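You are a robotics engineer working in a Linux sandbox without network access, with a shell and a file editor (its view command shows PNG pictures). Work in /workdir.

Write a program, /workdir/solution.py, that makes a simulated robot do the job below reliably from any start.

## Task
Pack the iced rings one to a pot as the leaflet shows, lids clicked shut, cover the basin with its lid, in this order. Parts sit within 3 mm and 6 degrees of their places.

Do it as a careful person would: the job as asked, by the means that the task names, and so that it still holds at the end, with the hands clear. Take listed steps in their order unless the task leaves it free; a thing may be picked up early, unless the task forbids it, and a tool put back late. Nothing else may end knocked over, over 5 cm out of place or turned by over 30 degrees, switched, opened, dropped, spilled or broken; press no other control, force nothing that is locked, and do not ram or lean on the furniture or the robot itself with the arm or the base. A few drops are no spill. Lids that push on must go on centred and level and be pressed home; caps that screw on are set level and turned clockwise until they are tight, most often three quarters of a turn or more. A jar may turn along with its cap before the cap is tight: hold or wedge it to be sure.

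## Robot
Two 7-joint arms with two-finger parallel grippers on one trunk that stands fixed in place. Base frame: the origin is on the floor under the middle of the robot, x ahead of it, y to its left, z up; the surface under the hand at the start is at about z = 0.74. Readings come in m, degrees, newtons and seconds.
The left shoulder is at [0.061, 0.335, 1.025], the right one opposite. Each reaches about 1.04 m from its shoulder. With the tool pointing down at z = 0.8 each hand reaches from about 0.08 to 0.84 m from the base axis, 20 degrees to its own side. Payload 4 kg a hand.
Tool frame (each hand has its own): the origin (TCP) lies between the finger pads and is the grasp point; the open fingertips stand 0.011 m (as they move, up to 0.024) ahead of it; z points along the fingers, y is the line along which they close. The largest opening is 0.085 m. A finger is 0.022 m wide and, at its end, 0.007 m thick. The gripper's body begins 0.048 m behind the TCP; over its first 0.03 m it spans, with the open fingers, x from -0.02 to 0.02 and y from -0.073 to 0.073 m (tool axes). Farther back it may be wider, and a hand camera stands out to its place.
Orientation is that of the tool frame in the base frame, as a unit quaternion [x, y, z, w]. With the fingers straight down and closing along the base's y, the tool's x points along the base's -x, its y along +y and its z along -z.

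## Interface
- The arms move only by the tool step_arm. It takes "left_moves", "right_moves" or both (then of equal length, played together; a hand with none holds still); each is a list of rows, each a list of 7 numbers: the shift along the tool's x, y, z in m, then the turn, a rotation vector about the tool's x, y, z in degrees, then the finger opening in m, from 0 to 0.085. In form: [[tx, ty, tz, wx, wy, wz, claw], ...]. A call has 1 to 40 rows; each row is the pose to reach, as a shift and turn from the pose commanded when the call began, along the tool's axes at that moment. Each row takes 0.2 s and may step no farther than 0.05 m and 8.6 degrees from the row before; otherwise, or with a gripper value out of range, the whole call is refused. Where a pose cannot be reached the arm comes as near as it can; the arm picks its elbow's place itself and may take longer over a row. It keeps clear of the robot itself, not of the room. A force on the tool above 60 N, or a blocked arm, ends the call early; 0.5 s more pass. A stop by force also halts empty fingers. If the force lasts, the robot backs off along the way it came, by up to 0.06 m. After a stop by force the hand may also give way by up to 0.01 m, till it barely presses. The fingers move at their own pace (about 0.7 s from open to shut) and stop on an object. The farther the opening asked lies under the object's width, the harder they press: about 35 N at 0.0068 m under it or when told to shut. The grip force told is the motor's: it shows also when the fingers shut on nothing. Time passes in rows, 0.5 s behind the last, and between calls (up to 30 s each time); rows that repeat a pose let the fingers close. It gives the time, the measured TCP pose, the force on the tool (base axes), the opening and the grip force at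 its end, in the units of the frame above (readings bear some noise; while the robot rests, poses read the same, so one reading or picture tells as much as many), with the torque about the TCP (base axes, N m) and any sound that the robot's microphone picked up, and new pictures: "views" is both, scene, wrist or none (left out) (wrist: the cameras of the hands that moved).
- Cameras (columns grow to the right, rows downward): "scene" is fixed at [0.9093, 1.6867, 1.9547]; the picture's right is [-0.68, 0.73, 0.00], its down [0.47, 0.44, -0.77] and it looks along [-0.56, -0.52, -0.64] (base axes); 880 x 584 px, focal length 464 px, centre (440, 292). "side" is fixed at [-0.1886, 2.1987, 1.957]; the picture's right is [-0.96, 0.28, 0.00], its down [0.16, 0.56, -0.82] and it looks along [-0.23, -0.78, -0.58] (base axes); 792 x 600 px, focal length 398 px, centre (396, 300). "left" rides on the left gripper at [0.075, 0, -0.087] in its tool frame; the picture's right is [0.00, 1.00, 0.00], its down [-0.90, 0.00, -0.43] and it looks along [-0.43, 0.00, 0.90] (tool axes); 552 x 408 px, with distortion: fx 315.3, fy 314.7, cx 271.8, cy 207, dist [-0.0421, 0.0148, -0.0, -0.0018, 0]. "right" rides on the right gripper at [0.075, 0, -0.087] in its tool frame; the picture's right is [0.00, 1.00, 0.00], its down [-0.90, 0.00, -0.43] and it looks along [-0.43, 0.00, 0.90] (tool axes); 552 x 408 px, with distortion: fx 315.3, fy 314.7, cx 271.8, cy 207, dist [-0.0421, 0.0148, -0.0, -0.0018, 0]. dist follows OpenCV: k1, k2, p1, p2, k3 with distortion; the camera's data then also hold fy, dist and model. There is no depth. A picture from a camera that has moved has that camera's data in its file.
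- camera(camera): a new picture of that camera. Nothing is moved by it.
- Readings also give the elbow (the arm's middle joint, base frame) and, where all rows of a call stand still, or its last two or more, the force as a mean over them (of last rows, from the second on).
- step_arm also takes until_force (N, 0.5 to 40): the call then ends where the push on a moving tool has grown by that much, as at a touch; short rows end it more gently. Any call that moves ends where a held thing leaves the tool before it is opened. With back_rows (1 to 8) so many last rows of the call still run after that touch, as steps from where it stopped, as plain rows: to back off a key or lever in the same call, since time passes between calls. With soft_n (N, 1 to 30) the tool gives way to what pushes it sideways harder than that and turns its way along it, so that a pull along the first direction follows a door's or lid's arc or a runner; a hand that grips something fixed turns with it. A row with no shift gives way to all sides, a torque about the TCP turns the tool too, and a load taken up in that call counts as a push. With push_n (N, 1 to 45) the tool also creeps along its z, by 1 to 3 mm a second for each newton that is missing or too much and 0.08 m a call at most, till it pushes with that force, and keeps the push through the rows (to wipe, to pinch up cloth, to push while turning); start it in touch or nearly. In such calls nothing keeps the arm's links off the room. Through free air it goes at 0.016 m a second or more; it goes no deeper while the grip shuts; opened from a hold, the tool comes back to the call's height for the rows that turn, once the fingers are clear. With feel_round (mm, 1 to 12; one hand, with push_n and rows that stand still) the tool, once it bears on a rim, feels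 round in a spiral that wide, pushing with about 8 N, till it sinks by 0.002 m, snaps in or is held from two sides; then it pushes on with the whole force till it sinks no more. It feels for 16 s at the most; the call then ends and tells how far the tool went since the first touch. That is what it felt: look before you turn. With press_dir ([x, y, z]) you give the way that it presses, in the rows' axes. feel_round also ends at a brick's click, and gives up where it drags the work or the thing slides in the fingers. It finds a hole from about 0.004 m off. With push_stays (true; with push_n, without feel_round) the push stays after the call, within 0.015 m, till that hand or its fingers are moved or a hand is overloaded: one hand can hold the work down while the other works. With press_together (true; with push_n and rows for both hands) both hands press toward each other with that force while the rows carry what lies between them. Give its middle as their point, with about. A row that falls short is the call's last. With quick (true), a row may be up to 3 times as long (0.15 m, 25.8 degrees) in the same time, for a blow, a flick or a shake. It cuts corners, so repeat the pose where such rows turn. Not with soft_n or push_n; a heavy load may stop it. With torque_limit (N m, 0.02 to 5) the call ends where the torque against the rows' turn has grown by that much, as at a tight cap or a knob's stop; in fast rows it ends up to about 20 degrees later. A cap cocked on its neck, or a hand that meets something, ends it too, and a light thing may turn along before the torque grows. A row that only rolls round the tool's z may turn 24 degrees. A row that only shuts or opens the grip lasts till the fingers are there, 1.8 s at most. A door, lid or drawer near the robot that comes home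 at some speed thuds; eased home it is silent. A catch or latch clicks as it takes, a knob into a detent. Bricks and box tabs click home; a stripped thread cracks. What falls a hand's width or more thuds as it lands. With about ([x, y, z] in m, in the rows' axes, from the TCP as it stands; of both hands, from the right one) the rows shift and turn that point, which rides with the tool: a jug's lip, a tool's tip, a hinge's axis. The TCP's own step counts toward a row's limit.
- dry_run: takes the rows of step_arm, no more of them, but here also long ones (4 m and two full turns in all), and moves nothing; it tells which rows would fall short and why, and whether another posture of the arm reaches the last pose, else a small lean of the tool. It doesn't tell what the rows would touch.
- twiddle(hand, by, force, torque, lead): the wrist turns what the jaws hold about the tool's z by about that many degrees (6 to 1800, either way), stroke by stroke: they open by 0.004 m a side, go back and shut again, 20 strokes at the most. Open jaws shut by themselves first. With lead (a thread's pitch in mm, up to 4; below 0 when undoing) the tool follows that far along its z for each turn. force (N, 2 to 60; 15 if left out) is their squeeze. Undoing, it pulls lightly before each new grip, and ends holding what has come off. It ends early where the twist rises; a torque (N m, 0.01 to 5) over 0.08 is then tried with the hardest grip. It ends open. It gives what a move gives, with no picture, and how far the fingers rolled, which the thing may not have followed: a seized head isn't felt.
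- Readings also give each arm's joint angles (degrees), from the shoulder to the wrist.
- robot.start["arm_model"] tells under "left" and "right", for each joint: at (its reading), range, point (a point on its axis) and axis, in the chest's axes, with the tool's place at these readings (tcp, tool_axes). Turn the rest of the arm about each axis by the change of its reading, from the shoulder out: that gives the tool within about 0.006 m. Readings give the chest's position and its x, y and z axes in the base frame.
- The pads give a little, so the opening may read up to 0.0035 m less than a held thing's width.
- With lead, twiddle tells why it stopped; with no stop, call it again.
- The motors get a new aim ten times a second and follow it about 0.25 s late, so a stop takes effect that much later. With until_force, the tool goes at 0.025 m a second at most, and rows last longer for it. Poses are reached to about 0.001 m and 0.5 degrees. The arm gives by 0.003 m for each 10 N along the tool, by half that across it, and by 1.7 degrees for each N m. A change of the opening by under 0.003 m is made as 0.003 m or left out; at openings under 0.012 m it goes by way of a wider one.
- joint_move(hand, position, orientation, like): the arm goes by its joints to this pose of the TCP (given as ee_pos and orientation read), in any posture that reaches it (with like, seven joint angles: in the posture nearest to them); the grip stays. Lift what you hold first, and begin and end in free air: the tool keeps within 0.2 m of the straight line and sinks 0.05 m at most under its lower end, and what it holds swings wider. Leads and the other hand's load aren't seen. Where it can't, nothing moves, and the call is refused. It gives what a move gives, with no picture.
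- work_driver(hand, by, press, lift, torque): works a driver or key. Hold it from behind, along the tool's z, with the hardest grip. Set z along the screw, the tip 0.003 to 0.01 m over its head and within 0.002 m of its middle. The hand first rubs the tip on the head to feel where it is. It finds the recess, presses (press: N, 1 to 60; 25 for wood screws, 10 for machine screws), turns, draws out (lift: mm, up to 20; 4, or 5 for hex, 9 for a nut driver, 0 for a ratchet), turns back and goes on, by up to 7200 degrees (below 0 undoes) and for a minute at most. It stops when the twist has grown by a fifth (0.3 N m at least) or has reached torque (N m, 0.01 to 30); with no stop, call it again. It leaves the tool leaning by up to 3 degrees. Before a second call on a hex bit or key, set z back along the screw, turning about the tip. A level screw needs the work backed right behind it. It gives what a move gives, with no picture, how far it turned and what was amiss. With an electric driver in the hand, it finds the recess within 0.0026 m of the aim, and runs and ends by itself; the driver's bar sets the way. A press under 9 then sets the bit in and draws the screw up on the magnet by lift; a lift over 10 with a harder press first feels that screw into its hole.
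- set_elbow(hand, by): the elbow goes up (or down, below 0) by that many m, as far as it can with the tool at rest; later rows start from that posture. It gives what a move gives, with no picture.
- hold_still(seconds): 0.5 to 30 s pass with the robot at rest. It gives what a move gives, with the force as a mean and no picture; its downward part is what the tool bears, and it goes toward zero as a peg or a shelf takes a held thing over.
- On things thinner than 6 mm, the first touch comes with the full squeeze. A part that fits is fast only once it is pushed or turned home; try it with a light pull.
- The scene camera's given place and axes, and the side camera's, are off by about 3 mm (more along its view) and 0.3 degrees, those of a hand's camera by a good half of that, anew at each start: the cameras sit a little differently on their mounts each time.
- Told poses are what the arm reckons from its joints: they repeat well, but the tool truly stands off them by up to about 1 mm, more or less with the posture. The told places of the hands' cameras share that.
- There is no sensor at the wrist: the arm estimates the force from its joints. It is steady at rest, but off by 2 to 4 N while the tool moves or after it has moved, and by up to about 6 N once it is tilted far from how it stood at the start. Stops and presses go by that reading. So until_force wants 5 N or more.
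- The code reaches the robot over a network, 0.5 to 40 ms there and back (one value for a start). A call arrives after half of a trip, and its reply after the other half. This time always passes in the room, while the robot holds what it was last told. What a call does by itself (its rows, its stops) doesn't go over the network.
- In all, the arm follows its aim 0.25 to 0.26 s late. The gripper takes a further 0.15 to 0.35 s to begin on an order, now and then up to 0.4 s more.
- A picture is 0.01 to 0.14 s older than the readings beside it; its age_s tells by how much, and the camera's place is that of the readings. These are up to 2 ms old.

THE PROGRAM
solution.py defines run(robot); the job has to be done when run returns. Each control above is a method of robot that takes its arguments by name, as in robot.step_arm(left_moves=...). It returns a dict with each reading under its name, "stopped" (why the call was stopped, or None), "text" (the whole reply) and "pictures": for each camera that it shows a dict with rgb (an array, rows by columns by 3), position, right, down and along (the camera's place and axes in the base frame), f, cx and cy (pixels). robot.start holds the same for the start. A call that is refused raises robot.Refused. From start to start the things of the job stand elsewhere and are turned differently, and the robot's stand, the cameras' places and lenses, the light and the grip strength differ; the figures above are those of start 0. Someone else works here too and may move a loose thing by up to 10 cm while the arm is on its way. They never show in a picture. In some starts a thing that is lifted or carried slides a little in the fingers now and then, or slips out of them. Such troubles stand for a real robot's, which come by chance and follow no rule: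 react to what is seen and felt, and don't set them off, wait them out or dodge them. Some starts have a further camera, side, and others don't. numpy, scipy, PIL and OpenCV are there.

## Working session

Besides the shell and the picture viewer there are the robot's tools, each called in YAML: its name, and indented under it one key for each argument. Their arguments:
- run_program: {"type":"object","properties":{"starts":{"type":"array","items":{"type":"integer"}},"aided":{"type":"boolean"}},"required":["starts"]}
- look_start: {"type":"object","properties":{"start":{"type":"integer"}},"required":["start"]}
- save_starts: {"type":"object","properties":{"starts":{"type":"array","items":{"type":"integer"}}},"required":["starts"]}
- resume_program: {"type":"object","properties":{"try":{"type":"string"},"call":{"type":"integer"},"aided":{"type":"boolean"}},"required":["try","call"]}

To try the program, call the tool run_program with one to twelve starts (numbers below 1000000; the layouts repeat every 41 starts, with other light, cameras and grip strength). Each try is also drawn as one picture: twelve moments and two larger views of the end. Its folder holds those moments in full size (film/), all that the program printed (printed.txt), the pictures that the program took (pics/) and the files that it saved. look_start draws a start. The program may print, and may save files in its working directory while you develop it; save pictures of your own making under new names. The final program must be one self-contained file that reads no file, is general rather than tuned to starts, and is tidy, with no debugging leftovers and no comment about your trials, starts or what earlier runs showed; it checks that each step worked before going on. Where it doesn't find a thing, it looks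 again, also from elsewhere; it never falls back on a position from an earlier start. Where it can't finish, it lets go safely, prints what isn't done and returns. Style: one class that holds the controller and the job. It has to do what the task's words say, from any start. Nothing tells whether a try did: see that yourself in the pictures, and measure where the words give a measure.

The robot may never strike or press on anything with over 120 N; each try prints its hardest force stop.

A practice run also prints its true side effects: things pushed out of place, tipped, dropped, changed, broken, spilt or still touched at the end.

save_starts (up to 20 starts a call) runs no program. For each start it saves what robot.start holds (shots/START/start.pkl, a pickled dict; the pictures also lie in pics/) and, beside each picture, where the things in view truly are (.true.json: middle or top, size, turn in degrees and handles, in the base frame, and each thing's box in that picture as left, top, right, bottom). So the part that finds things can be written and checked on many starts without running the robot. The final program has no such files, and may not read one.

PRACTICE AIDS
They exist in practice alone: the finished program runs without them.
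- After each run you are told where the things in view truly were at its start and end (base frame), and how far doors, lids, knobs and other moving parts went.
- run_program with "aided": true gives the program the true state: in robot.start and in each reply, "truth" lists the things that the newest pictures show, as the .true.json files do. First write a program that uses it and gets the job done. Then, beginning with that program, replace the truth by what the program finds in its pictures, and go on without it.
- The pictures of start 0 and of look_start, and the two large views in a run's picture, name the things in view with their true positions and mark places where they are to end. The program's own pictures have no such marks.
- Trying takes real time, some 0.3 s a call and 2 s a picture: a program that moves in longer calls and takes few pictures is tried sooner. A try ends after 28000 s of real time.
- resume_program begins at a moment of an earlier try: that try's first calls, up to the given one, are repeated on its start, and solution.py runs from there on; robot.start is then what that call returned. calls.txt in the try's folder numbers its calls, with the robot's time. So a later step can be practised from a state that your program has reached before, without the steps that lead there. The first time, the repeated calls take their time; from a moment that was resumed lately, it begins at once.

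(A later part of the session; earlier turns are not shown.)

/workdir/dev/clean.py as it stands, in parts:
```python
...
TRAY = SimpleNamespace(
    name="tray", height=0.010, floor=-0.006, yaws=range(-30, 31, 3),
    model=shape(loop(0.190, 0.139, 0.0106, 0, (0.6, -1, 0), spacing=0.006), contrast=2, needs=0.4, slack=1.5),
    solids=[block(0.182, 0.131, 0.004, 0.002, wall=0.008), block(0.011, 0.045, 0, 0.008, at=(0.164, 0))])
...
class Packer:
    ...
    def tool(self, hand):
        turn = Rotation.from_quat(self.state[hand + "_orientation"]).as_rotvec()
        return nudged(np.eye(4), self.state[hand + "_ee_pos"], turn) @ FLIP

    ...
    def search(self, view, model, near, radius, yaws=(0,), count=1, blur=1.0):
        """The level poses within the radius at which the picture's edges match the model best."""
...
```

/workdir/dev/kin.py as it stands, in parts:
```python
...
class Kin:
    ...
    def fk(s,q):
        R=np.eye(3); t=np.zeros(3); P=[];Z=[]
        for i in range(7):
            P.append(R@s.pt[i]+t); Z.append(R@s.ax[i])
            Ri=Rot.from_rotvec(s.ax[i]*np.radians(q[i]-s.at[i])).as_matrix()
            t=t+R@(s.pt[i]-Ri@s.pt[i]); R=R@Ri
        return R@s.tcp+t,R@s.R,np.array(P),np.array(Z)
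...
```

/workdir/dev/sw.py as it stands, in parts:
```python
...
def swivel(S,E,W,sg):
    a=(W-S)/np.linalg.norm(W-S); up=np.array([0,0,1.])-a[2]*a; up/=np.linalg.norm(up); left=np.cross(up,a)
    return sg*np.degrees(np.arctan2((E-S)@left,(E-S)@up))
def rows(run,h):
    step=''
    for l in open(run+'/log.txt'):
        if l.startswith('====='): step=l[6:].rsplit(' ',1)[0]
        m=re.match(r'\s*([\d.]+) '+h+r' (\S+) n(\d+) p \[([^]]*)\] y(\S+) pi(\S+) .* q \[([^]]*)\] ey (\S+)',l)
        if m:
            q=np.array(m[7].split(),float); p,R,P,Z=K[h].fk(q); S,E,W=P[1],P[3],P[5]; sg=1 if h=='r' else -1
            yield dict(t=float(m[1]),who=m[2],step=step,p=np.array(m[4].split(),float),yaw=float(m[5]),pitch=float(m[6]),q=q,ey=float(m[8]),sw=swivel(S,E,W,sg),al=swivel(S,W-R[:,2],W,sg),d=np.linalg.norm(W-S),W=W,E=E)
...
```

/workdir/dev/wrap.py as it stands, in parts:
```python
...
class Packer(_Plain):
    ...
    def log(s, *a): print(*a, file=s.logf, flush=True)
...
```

```bash
cd /workdir; cat > dev/sw2.py <<'E'
import sys; sys.path.insert(0,'/workdir/dev')
from sw import *
from scipy.spatial.transform import Rotation as Rot
def follow(k,q,p1,R1,n=12,W=np.ones(7)):
    p0,R0,_,_=k.fk(q); rv=Rot.from_matrix(R1@R0.T).as_rotvec(); q=q.astype(float)
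    for s in np.arange(1,n+1)/n:
        p=p0+s*(p1-p0); R=Rot.from_rotvec(s*rv).as_matrix()@R0
        for _ in range(2):
            a,B,P,Z=k.fk(q); e=np.r_[p-a,.3*Rot.from_matrix(R@B.T).as_rotvec()]; J=np.vstack([np.cross(Z,a-P).T,.3*Z.T])
            q=q+np.degrees(W*(J.T@np.linalg.solve((J*W)@J.T+1e-4*np.eye(6),e)))
    return q
def sw(k,q,sg):
    p,R,P,Z=k.fk(q); return swivel(P[1],P[3],P[5],sg)
if __name__=='__main__':
  out=[]
  for run in ('020_start4','020_start6'):
    R=list(rows('/workdir/runs/'+run,'r'))
    for a,b in zip(R,R[1:]):
        if b['who'].endswith('travel') and b['t']-a['t']<8 and np.linalg.norm(a['p']-b['p'])>.1:
            p,B,_,_=K['r'].fk(b['q']); q=follow(K['r'],a['q'],p,B)
            out.append((a['sw'],b['sw'],sw(K['r'],q,1),b['al'],a['q'][5],b['q'][5]))
  out=np.array(out); print(out[:40].round(0)); print(np.abs(out[:,1]-out[:,2]).mean(),np.abs(out[:,1]-out[:,0]).mean())
E
python3 dev/sw2.py
```

```text
[[ -1.  -6.  -6.  -0.  60.  30.]
 [ -6. -24. -24. -28.  30. -12.]
 [  7.   9.   9.   3.  13.  72.]
 [ -1.   9.   8.  -7.  54.  22.]
 [  9.  25.  24.   1.  22.  25.]
 [ 35.  24.  23.  -4.  39.  30.]
 [ 29.  24.  23.  10.  35.  16.]
 [ 36.  24.  26.   0.  32.  26.]
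 [ 29.  17.  16. -14.  31.  32.]
 [ 23.  21.  19.   2.  42.  21.]
 [ 25.  31.  31.  10.  25.  26.]
 [ 31.  12.  10.   0.  26.  12.]
 [ 12. -15. -16.  -6.  12.  55.]
 [-15. -13. -12.  -8.  55.  14.]
 [-13.  -8.  15.  15.  14.  22.]
 [-24. -40. -31.  -2.  42.  35.]
 [-51. -44. -45.   3.  45.  83.]
 [-44. -44. -42.   1.  83.  47.]
 [-43. -54. -54.   1.  43.  62.]
 [-56. -47. -47.  -4.  64.  45.]
 [-45. -55. -55.  -2.  41.  60.]
 [-58. -44. -45.   3.  63.  83.]
 [-56. -58. -57.  -5.  57.  45.]
 [-60. -51. -51.   4.  46.  87.]
 [-51. -52. -52.   2.  87.  48.]
 [-56. -56. -58.   9.  52.  57.]
 [-59. -57. -57.   3.  55.  90.]
 [-57. -54. -52.  12.  90.  62.]
 [-57. -60. -60.   2.  66.  55.]
 [-61. -57. -58.   3.  54.  90.]
 [-57. -68. -74. -14.  90.  53.]
 [-68. -51. -51.   4.  53.  87.]
 [-51. -52. -51.  -1.  87.  46.]
 [-52. -64. -63.  -7.  46.  76.]
 [-64. -60. -58.  -6.  76.  54.]
 [-60. -54. -53.  13.  54.  58.]
 [-55. -60. -58.  -3.  57.  52.]
 [-62. -56. -56.   4.  50.  90.]
 [-56. -70. -77. -16.  90.  56.]
 [-70. -63. -62.  -2.  56.  56.]]
3.40907644369629 12.332858512075967
```

```bash
cd /workdir; cat > dev/sw3.py <<'E'
import sys; sys.path.insert(0,'/workdir/dev')
from sw2 import *
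from scipy.optimize import least_squares
def posture(k,p,R,s,sg):
    def f(q):
        a,B,P,Z=k.fk(q); return np.r_[(p-a)*1e3,300*Rot.from_matrix(R@B.T).as_rotvec(),swivel(P[1],P[3],P[5],sg)-s]
    return least_squares(f,np.array([sg*70,25,sg*50,95,-sg*25,70,0.])).x
h=sys.argv[1]; sg=1 if h=='r' else -1; k=K[h]; rest=(np.array([.46,-.22 if h=='r' else .4,1.09]),tool(0,10))
runs=sorted(glob.glob('/workdir/runs/020_*')+glob.glob('/workdir/runs/018_*'))
data={}
for run in runs:
    ty=float(re.search(r'fit TRAY spot ok.*?\[ *\S+ +(\S+)',open(run+'/log.txt').read())[1])
    data[run]=(ty,[(r,*k.fk(r['q'])[:2]) for r in rows(run,h) if r['who'].endswith('travel') or r['who'].endswith('lower')])
for s0,lo in eval(sys.argv[2]):
    q0=posture(k,*rest,s0,sg); print('rest',s0,lo,q0.round())
    for run,(ty,R) in data.items():
        q=q0.copy(); n=0; M=[]
        for r,p,B in R:
            empty=re.search('overlook|fetch>travel|park|calibrate',r['who'])
            if empty and not(lo<sw(k,q,sg)<70 and q[5]>0 and abs(q[[0,2,4,6]]).max()<140): q=q0.copy(); n+=1
            a=k.fk(q)[0]; q=follow(k,q,p,B,n=int(np.linalg.norm(a-p)/.04)+2); P=k.fk(q)[2]
            M.append((P[3][1]-ty,sw(k,q,sg),q[5],abs(q[[0,2,4,6]]).max(),P[3][1],P[3][2]))
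        M=np.array(M); print(f"  {run[-11:]} resets {n} margin {M[:,0].min():.3f} sw {M[:,1].min():.0f}..{M[:,1].max():.0f} q6min {M[:,2].min():.0f} qmax {M[:,3].max():.0f} ey {M[:,4].min():.2f}..{M[:,4].max():.2f} ez {M[:,5].min():.2f}")
E
time python3 dev/sw3.py r "[(20,5),(32,15)]"
```

```text
rest 20 5 [ 77.  14.  75.  93. -13.  73.  -1.]
  /018_start1 resets 9 margin -0.181 sw -33..57 q6min -50 qmax 145 ey -0.44..0.05 ez 1.17
  /018_start2 resets 14 margin -0.210 sw -48..51 q6min -44 qmax 180 ey -0.56..0.03 ez 1.20
  018_start23 resets 7 margin -0.265 sw -47..68 q6min -55 qmax 165 ey -0.45..0.06 ez 1.08
  /020_start3 resets 9 margin -0.207 sw -38..54 q6min -45 qmax 148 ey -0.48..0.05 ez 1.20
  /020_start4 resets 20 margin -0.138 sw -35..51 q6min -35 qmax 148 ey -0.54..0.03 ez 1.24
  /020_start5 resets 7 margin -0.203 sw -47..60 q6min -47 qmax 156 ey -0.44..0.05 ez 1.11
  /020_start6 resets 14 margin -0.081 sw -37..51 q6min -39 qmax 236 ey -0.43..0.03 ez 1.22
  /020_start7 resets 7 margin -0.212 sw -39..52 q6min -36 qmax 178 ey -0.48..0.04 ez 1.18
  /020_start8 resets 7 margin -0.179 sw -41..70 q6min -51 qmax 157 ey -0.47..0.05 ez 1.09
rest 32 15 [ 81.  21.  89.  93. -22.  77.   9.]
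  /018_start1 resets 12 margin -0.169 sw -39..67 q6min -48 qmax 156 ey -0.43..0.07 ez 1.15
  /018_start2 resets 13 margin -0.126 sw -36..60 q6min -40 qmax 179 ey -0.47..0.05 ez 1.20
  018_start23 resets 8 margin -0.345 sw -58..68 q6min -55 qmax 166 ey -0.53..-0.00 ez 1.08
  /020_start3 resets 12 margin -0.136 sw -36..64 q6min -55 qmax 158 ey -0.41..0.06 ez 1.18
  /020_start4 resets 23 margin -0.162 sw -34..59 q6min -35 qmax 147 ey -0.56..0.05 ez 1.21
  /020_start5 resets 7 margin -0.166 sw -42..69 q6min -48 qmax 159 ey -0.40..0.07 ez 1.12
  /020_start6 resets 11 margin -0.035 sw -38..60 q6min -40 qmax 165 ey -0.38..0.05 ez 1.19
  /020_start7 resets 8 margin -0.239 sw -45..61 q6min -55 qmax 140 ey -0.51..0.06 ez 1.19
  /020_start8 resets 7 margin -0.126 sw -41..80 q6min -49 qmax 152 ey -0.42..0.06 ez 1.06
real	0m6.705s
user	0m6.805s
sys	0m0.056s
```

```bash
cd /workdir; sed -i 's/            M.append((P\[3\]\[1\]-ty/            if len(sys.argv)>3 and P[3][1]-ty<-.13 and r["who"].endswith("travel"): print("     ",r["step"],r["who"][-22:],a.round(2),p.round(2),r["yaw"],r["pitch"],"sw",round(sw(k,q,sg)),"al",round(r["al"]),q.round(),round(P[3][1]-ty,2))\n&/' dev/sw3.py; python3 dev/sw3.py r "[(32,15)]" 1 | cut -c1-190 | head -50
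```

```text
rest 32 15 [ 81.  21.  89.  93. -22.  77.   9.]
  /018_start1 resets 12 margin -0.169 sw -39..67 q6min -48 qmax 156 ey -0.43..0.07 ez 1.15
  /018_start2 resets 13 margin -0.126 sw -36..60 q6min -40 qmax 179 ey -0.47..0.05 ez 1.20
      set pot 1 ing>carry>fetch>travel [ 0.49 -0.19  0.92] [ 0.59 -0.28  0.85] 10.0 42.0 sw -38 al -5 [-34.  48. -55. 127. -46. -38.  66.] -0.33
  018_start23 resets 8 margin -0.345 sw -58..68 q6min -55 qmax 166 ey -0.53..-0.00 ez 1.08
  /020_start3 resets 12 margin -0.136 sw -36..64 q6min -55 qmax 158 ey -0.41..0.06 ez 1.18
  /020_start4 resets 23 margin -0.162 sw -34..59 q6min -35 qmax 147 ey -0.56..0.05 ez 1.21
      set pot 1 ing>carry>fetch>travel [ 0.51 -0.24  0.92] [ 0.6  -0.23  0.85] 10.0 36.0 sw -15 al 1 [ -8.  36. -25. 120. -54. -16.  59.] -0.13
  /020_start5 resets 7 margin -0.166 sw -42..69 q6min -48 qmax 159 ey -0.40..0.07 ez 1.12
  /020_start6 resets 11 margin -0.035 sw -38..60 q6min -40 qmax 165 ey -0.38..0.05 ez 1.19
      shut pot 1 ing>carry>fetch>travel [ 0.55 -0.27  0.9 ] [ 0.58 -0.27  0.85] 10.0 36.0 sw -30 al -3 [-31.  39. -50. 126. -61. -27.  77.] -0.2
      set the sign up _sign>take_sign>travel [ 0.59 -0.24  0.83] [ 0.71 -0.28  0.85] -2.0 52.0 sw -24 al 14 [-12.  49. -31. 112. -37. -39.  43.] -0.13
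  /020_start7 resets 8 margin -0.239 sw -45..61 q6min -55 qmax 140 ey -0.51..0.06 ez 1.19
  /020_start8 resets 7 margin -0.126 sw -41..80 q6min -49 qmax 152 ey -0.42..0.06 ez 1.06
```

```bash
cd /workdir; cat > dev/sw4.py <<'E'
import sys; sys.path.insert(0,'/workdir/dev')
from sw2 import *
from scipy.optimize import least_squares
def posture(k,p,R,s,q):
    def f(q):
        a,B,P,Z=k.fk(q); return np.r_[(p-a)*1e3,300*Rot.from_matrix(R@B.T).as_rotvec(),swivel(P[1],P[3],P[5],1)-s]
    return least_squares(f,q).x
def glide(k,q,s):
    p,R=k.fk(q)[:2]
    for t in np.linspace(sw(k,q,1),s,4)[1:]: q=posture(k,p,R,t,q)
    return q
h=sys.argv[1]; k=K[h]; rest=(np.array([.46,-.22 if h=='r' else .4,1.09]),tool(0,10))
runs=sorted(glob.glob('/workdir/runs/020_*')+glob.glob('/workdir/runs/018_*'))
data={}
for run in runs:
    ty=float(re.search(r'fit TRAY spot ok.*?\[ *\S+ +(\S+)',open(run+'/log.txt').read())[1])
    data[run]=(ty,[(r,*k.fk(r['q'])[:2]) for r in rows(run,h) if r['who'].endswith('travel') or r['who'].endswith('lower')])
for s0,band in eval(sys.argv[2]):
    q0=posture(k,*rest,s0,np.array([80,25,90,95,-25,75,10.])); print('rest',s0,band,q0.round())
    for run,(ty,R) in data.items():
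        q=q0.copy(); n=0; M=[]; bad=0
        for r,p,B in R:
            a=k.fk(q)[0]
            if r['who'].endswith('travel') and abs(sw(k,q,1)-s0)>band:
                if sw(k,q,1)<5 or q[5]<0: bad+=1; q=q0.copy()
                else: q=glide(k,q,s0); n+=1
            s1=sw(k,q,1); q=follow(k,q,p,B,n=int(np.linalg.norm(a-p)/.04)+4); P=k.fk(q)[2]
            if len(sys.argv)>3 and (sw(k,q,1)<12 or q[5]<15 or abs(q[[0,2,4,6]]).max()>160) and r["who"].endswith("travel"): print("     ",r["step"],r["who"][-22:],a.round(2),p.round(2),r["yaw"],r["pitch"],"sw",round(s1),round(sw(k,q,1)),"al",round(r["al"]),q.round())
            M.append((P[3][1]-ty,sw(k,q,1),q[5],abs(q[[0,2,4,6]]).max(),P[3][1],P[3][2]))
        M=np.array(M); print(f"  {run[-11:]} resets {n} bad {bad} margin {M[:,0].min():.3f} sw {M[:,1].min():.0f}..{M[:,1].max():.0f} q6 {M[:,2].min():.0f}..{M[:,2].max():.0f} qmax {M[:,3].max():.0f} ey {M[:,4].min():.2f}..{M[:,4].max():.2f} ez {M[:,5].min():.2f}")
E
python3 dev/sw4.py r "[(35,10),(48,10)]"; python3 dev/sw4.py l "[(45,12)]"
```

```text
rest 35 10 [ 81.  23.  91.  93. -25.  78.  11.]
  /018_start1 resets 12 bad 4 margin -0.171 sw -25..69 q6 -72..78 qmax 178 ey -0.43..0.07 ez 1.13
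  /018_start2 resets 9 bad 4 margin 0.032 sw -18..63 q6 -72..80 qmax 177 ey -0.31..0.06 ez 1.19
  018_start23 resets 24 bad 12 margin -0.202 sw -29..79 q6 -32..79 qmax 154 ey -0.38..0.07 ez 1.02
  /020_start3 resets 18 bad 2 margin -0.034 sw -10..66 q6 -71..78 qmax 180 ey -0.30..0.07 ez 1.16
  /020_start4 resets 22 bad 1 margin 0.117 sw -13..57 q6 -16..85 qmax 154 ey -0.28..-0.02 ez 1.22
  /020_start5 resets 15 bad 6 margin -0.178 sw -21..71 q6 -71..78 qmax 176 ey -0.42..0.07 ez 1.11
  /020_start6 resets 14 bad 3 margin 0.031 sw -10..63 q6 -71..80 qmax 177 ey -0.32..0.06 ez 1.17
  /020_start7 resets 15 bad 2 margin -0.035 sw -9..64 q6 -71..79 qmax 179 ey -0.31..0.06 ez 1.17
  /020_start8 resets 11 bad 4 margin -0.024 sw -9..81 q6 -72..78 qmax 179 ey -0.31..0.07 ez 1.06
rest 48 10 [ 80.  31. 101.  93. -34.  83.  21.]
  /018_start1 resets 11 bad 2 margin -0.017 sw 5..77 q6 -16..84 qmax 146 ey -0.28..0.07 ez 1.04
  /018_start2 resets 12 bad 1 margin 0.150 sw 13..61 q6 -29..83 qmax 152 ey -0.20..0.04 ez 1.14
  018_start23 resets 22 bad 3 margin -0.018 sw -2..88 q6 -34..84 qmax 135 ey -0.20..0.07 ez 1.00
  /020_start3 resets 7 bad 2 margin -0.000 sw 11..73 q6 -31..85 qmax 157 ey -0.27..0.06 ez 1.07
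  /020_start4 resets 23 bad 1 margin 0.177 sw 21..66 q6 -22..93 qmax 129 ey -0.22..0.01 ez 1.16
  /020_start5 resets 14 bad 1 margin -0.041 sw 8..79 q6 -21..83 qmax 133 ey -0.28..0.07 ez 1.03
  /020_start6 resets 9 bad 2 margin 0.006 sw -5..67 q6 -72..85 qmax 172 ey -0.34..0.04 ez 1.15
  /020_start7 resets 7 bad 2 margin 0.075 sw 12..67 q6 -30..83 qmax 155 ey -0.20..0.06 ez 1.10
  /020_start8 resets 11 bad 4 margin 0.031 sw -5..84 q6 -11..84 qmax 145 ey -0.26..0.06 ez 1.04
rest 45 12 [104. -30.  82.  95.  34.  81. -23.]
  /018_start1 resets 25 bad 7 margin 0.444 sw -25..83 q6 -5..97 qmax 211 ey 0.18..0.68 ez 1.06
  /018_start2 resets 23 bad 7 margin 0.521 sw -31..72 q6 -5..85 qmax 205 ey 0.18..0.73 ez 1.13
  018_start23 resets 6 bad 1 margin 0.471 sw 17..66 q6 -23..92 qmax 184 ey 0.29..0.65 ez 1.15
  /020_start3 resets 8 bad 3 margin 0.497 sw -6..76 q6 -10..87 qmax 202 ey 0.23..0.70 ez 1.11
  /020_start4 resets 5 bad 0 margin 0.582 sw 22..64 q6 -27..88 qmax 201 ey 0.18..0.60 ez 1.17
  /020_start5 resets 9 bad 1 margin 0.471 sw -21..70 q6 -39..85 qmax 207 ey 0.23..0.69 ez 1.13
  /020_start6 resets 13 bad 3 margin 0.512 sw -32..96 q6 -22..88 qmax 196 ey 0.16..0.71 ez 0.98
  /020_start7 resets 9 bad 4 margin 0.491 sw -14..73 q6 -10..86 qmax 194 ey 0.22..0.70 ez 1.12
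  /020_start8 resets 10 bad 2 margin 0.525 sw 4..82 q6 -2..98 qmax 192 ey 0.24..0.65 ez 1.06
```

```bash
cd /workdir; python3 dev/sw4.py r "[(48,10)]" 1 | cut -c1-170 | grep -v "park>travel" | head -44; python3 - <<'E'
import sys; sys.path.insert(0,'/workdir/dev')
from sw import *
for h in 'rl':
  for r in rows('/workdir/runs/020_start8',h):
    if 'calibrate' in r['who']: print(h,r['p'].round(2),r['yaw'],r['pitch'],round(r['sw']),round(r['al']),r['q'],r['E'].round(2))
E
```

```text
rest 48 10 [ 80.  31. 101.  93. -34.  83.  21.]
      check the right camera calibrate>travel [0.63 0.07 0.87] [0.72 0.06 0.84] 31.0 33.0 sw 48 5 al 0 [ 34.  54.   7.  69. -13.  26.  10.]
      set the sign up set_sign>travel [ 0.77 -0.26  0.8 ] [0.73 0.07 0.86] -1.0 52.0 sw 48 28 al 40 [  60.   60.   34.   75. -146.  -16.   99.]
  /018_start1 resets 11 bad 2 margin -0.017 sw 5..77 q6 -16..84 qmax 146 ey -0.28..0.07 ez 1.04
      check the right camera ibrate>overlook>travel [ 0.61 -0.08  0.85] [0.58 0.   0.87] -10.0 45.0 sw 48 13 al 39 [  64.   43.   20.  100. -120.  -29.   68.]
      set the sign up set_sign>travel [ 0.73 -0.35  0.79] [ 0.68 -0.01  0.86] 3.0 52.0 sw 48 37 al 35 [  68.   55.   48.   99. -152.    6.  104.]
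      set the sign up set_sign>travel [ 0.68 -0.01  0.86] [ 0.75 -0.01  0.87] 3.0 52.0 sw 48 38 al 33 [  60.   59.   47.   88. -104.    5.   58.]
  /018_start2 resets 12 bad 1 margin 0.150 sw 13..61 q6 -29..83 qmax 152 ey -0.20..0.04 ez 1.14
      check the right camera calibrate>travel [0.68 0.12 0.87] [0.78 0.12 0.85] 32.0 33.0 sw 48 10 al 0 [ 36.  64.  12.  44. -16.  40.   8.]
      shut pot 6 g>carry>line_up>travel [ 0.78 -0.08  0.77] [0.67 0.01 0.85] 31.0 36.0 sw 48 -2 al -2 [27. 45. -2. 92. -8.  6. 11.]
      set the sign up set_sign>travel [ 0.81 -0.18  0.79] [0.79 0.13 0.87] 1.0 52.0 sw 56 2 al 40 [  45.   65.    4.   53. -121.  -34.   94.]
      set the sign up recover>travel [0.85 0.13 0.79] [ 0.82 -0.18  0.86] 3.0 52.0 sw 48 14 al 16 [ 26.  52.  19.  90.   1. -12. -20.]
      set the sign up e_sign>overlook>travel [ 0.57 -0.18  1.11] [ 0.71 -0.19  0.92] 3.0 45.0 sw 41 19 al 12 [ 38.  38.  32. 103. -92.   7.  72.]
      set the sign up e_sign>overlook>travel [ 0.57 -0.19  1.11] [ 0.7  -0.18  0.94] 3.0 45.0 sw 42 23 al 13 [ 45.  36.  40. 104. -81.  11.  59.]
  018_start23 resets 22 bad 3 margin -0.018 sw -2..88 q6 -34..84 qmax 135 ey -0.20..0.07 ez 1.00
      check the right camera ibrate>overlook>travel [ 0.63 -0.01  0.85] [0.59 0.07 0.87] -5.0 45.0 sw 48 12 al 40 [  65.   47.   18.   91. -124.  -31.   73.]
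      set the sign up ign>insert_sign>travel [ 0.71 -0.29  0.79] [0.69 0.06 0.87] -1.0 52.0 sw 48 35 al 42 [  68.   59.   44.   85. -157.  -11.  103.]
  /020_start3 resets 7 bad 2 margin -0.000 sw 11..73 q6 -31..85 qmax 157 ey -0.27..0.06 ez 1.07
      check the right camera ibrate>overlook>travel [ 0.61 -0.14  0.86] [ 0.58 -0.05  0.87] -15.0 45.0 sw 48 21 al 40 [  69.   44.   32.  104. -126.  -22.   69.]
  /020_start4 resets 23 bad 1 margin 0.177 sw 21..66 q6 -22..93 qmax 129 ey -0.22..0.01 ez 1.16
      check the right camera calibrate>travel [0.67 0.08 0.87] [0.77 0.06 0.84] 30.0 33.0 sw 48 8 al -1 [ 33.  60.  10.  56. -16.  34.  10.]
      set the sign up ign>insert_sign>travel [ 0.82 -0.24  0.8 ] [0.78 0.07 0.86] 2.0 52.0 sw 48 15 al 37 [  48.   61.   19.   66. -130.  -21.   95.]
  /020_start5 resets 14 bad 1 margin -0.041 sw 8..79 q6 -21..83 qmax 133 ey -0.28..0.07 ez 1.03
      check the right camera ibrate>overlook>travel [ 0.61 -0.09  0.85] [0.58 0.   0.87] -11.0 45.0 sw 48 14 al 40 [  65.   43.   22.  100. -120.  -27.   66.]
      set pot 6 g>carry>line_up>travel [ 0.41 -0.33  0.78] [ 0.56 -0.13  0.86] 23.0 30.0 sw 48 1 al -1 [ 23.  30.   3. 116. -41.   5.  42.]
      set the sign up ign>insert_sign>travel [ 0.73 -0.35  0.8 ] [ 0.69 -0.01  0.87] 4.0 52.0 sw 57 40 al 35 [  68.   56.   51.   99. -137.    8.   89.]
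      set the sign up ign>insert_sign>travel [ 0.69 -0.01  0.87] [ 0.74 -0.01  0.86] 4.0 52.0 sw 40 33 al 32 [  58.   57.   41.   89. -132.    3.   90.]
  /020_start6 resets 9 bad 2 margin 0.006 sw -5..67 q6 -72..85 qmax 172 ey -0.34..0.04 ez 1.15
      check the right camera ibrate>overlook>travel [ 0.61 -0.03  0.85] [0.56 0.04 0.86] -6.0 45.0 sw 48 12 al 39 [  65.   44.   18.   97. -121.  -30.   70.]
      set the sign up ign>insert_sign>travel [ 0.72 -0.27  0.79] [0.68 0.04 0.87] 0.0 52.0 sw 48 36 al 40 [  71.   57.   46.   92. -155.   -5.  102.]
  /020_start7 resets 7 bad 2 margin 0.075 sw 12..67 q6 -30..83 qmax 155 ey -0.20..0.06 ez 1.10
      check the right camera calibrate>travel [0.58 0.09 0.94] [0.71 0.04 0.85] 29.0 33.0 sw 48 2 al 0 [31. 51.  4. 75. -9. 22.  8.]
      shut pot 5 g>carry>line_up>travel [ 0.73 -0.19  0.78] [ 0.61 -0.01  0.84] 30.0 36.0 sw 48 1 al 2 [ 32.  40.   2. 104.   8.  -0. -10.]
      shut pot 6 g>carry>line_up>travel [ 0.73 -0.39  0.77] [ 0.61 -0.08  0.85] 30.0 30.0 sw 48 -5 al -4 [ 18.  37.  -7. 105.  -1.   8.   8.]
      set the sign up ign>insert_sign>travel [ 0.76 -0.29  0.79] [0.73 0.04 0.86] 0.0 52.0 sw 54 28 al 38 [  60.   58.   35.   82. -137.  -11.   91.]
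  /020_start8 resets 11 bad 4 margin 0.031 sw -5..84 q6 -11..84 qmax 145 ey -0.26..0.06 ez 1.04
r [0.66 0.   0.96] 30.0 28.0 -8 0 [ 23.  37. -11.  78.  11.  38.  -8.] [ 0.29 -0.24  1.36]
r [ 0.66 -0.03  0.85] 50.0 45.0 -28 -27 [ -6.  50. -36. 100.  19.  -2.  21.] [ 0.38 -0.37  1.3 ]
r [0.62 0.05 0.87] -8.0 45.0 55 39 [ 83.  64.  66.  88. -38.  27. -31.] [0.12 0.05 1.2 ]
r [0.72 0.04 0.85] 29.0 33.0 11 0 [ 37.  51.  15.  75. -28.  24.  22.] [ 0.33 -0.14  1.29]
r [ 0.46 -0.22  1.09] 0.0 10.0 7 4 [ 50.   8.  39.  93.  -3.  72. -12.] [ 0.11 -0.29  1.44]
l [0.65 0.06 0.96] -24.0 28.0 -7 0 [ 18.  34. -10.  84.  10.  35.  -7.] [0.28 0.26 1.37]
l [0.66 0.1  0.85] -44.0 45.0 -27 -27 [-13.  48. -36. 105.  19.  -5.  22.] [0.36 0.41 1.31]
l [0.62 0.01 0.87] 13.0 45.0 60 39 [ 83.  65.  71.  94. -49.  28. -22.] [ 0.12 -0.05  1.2 ]
l [0.72 0.03 0.85] -25.0 33.0 13 0 [ 35.  48.  19.  82. -40.  21.  32.] [0.32 0.15 1.3 ]
```

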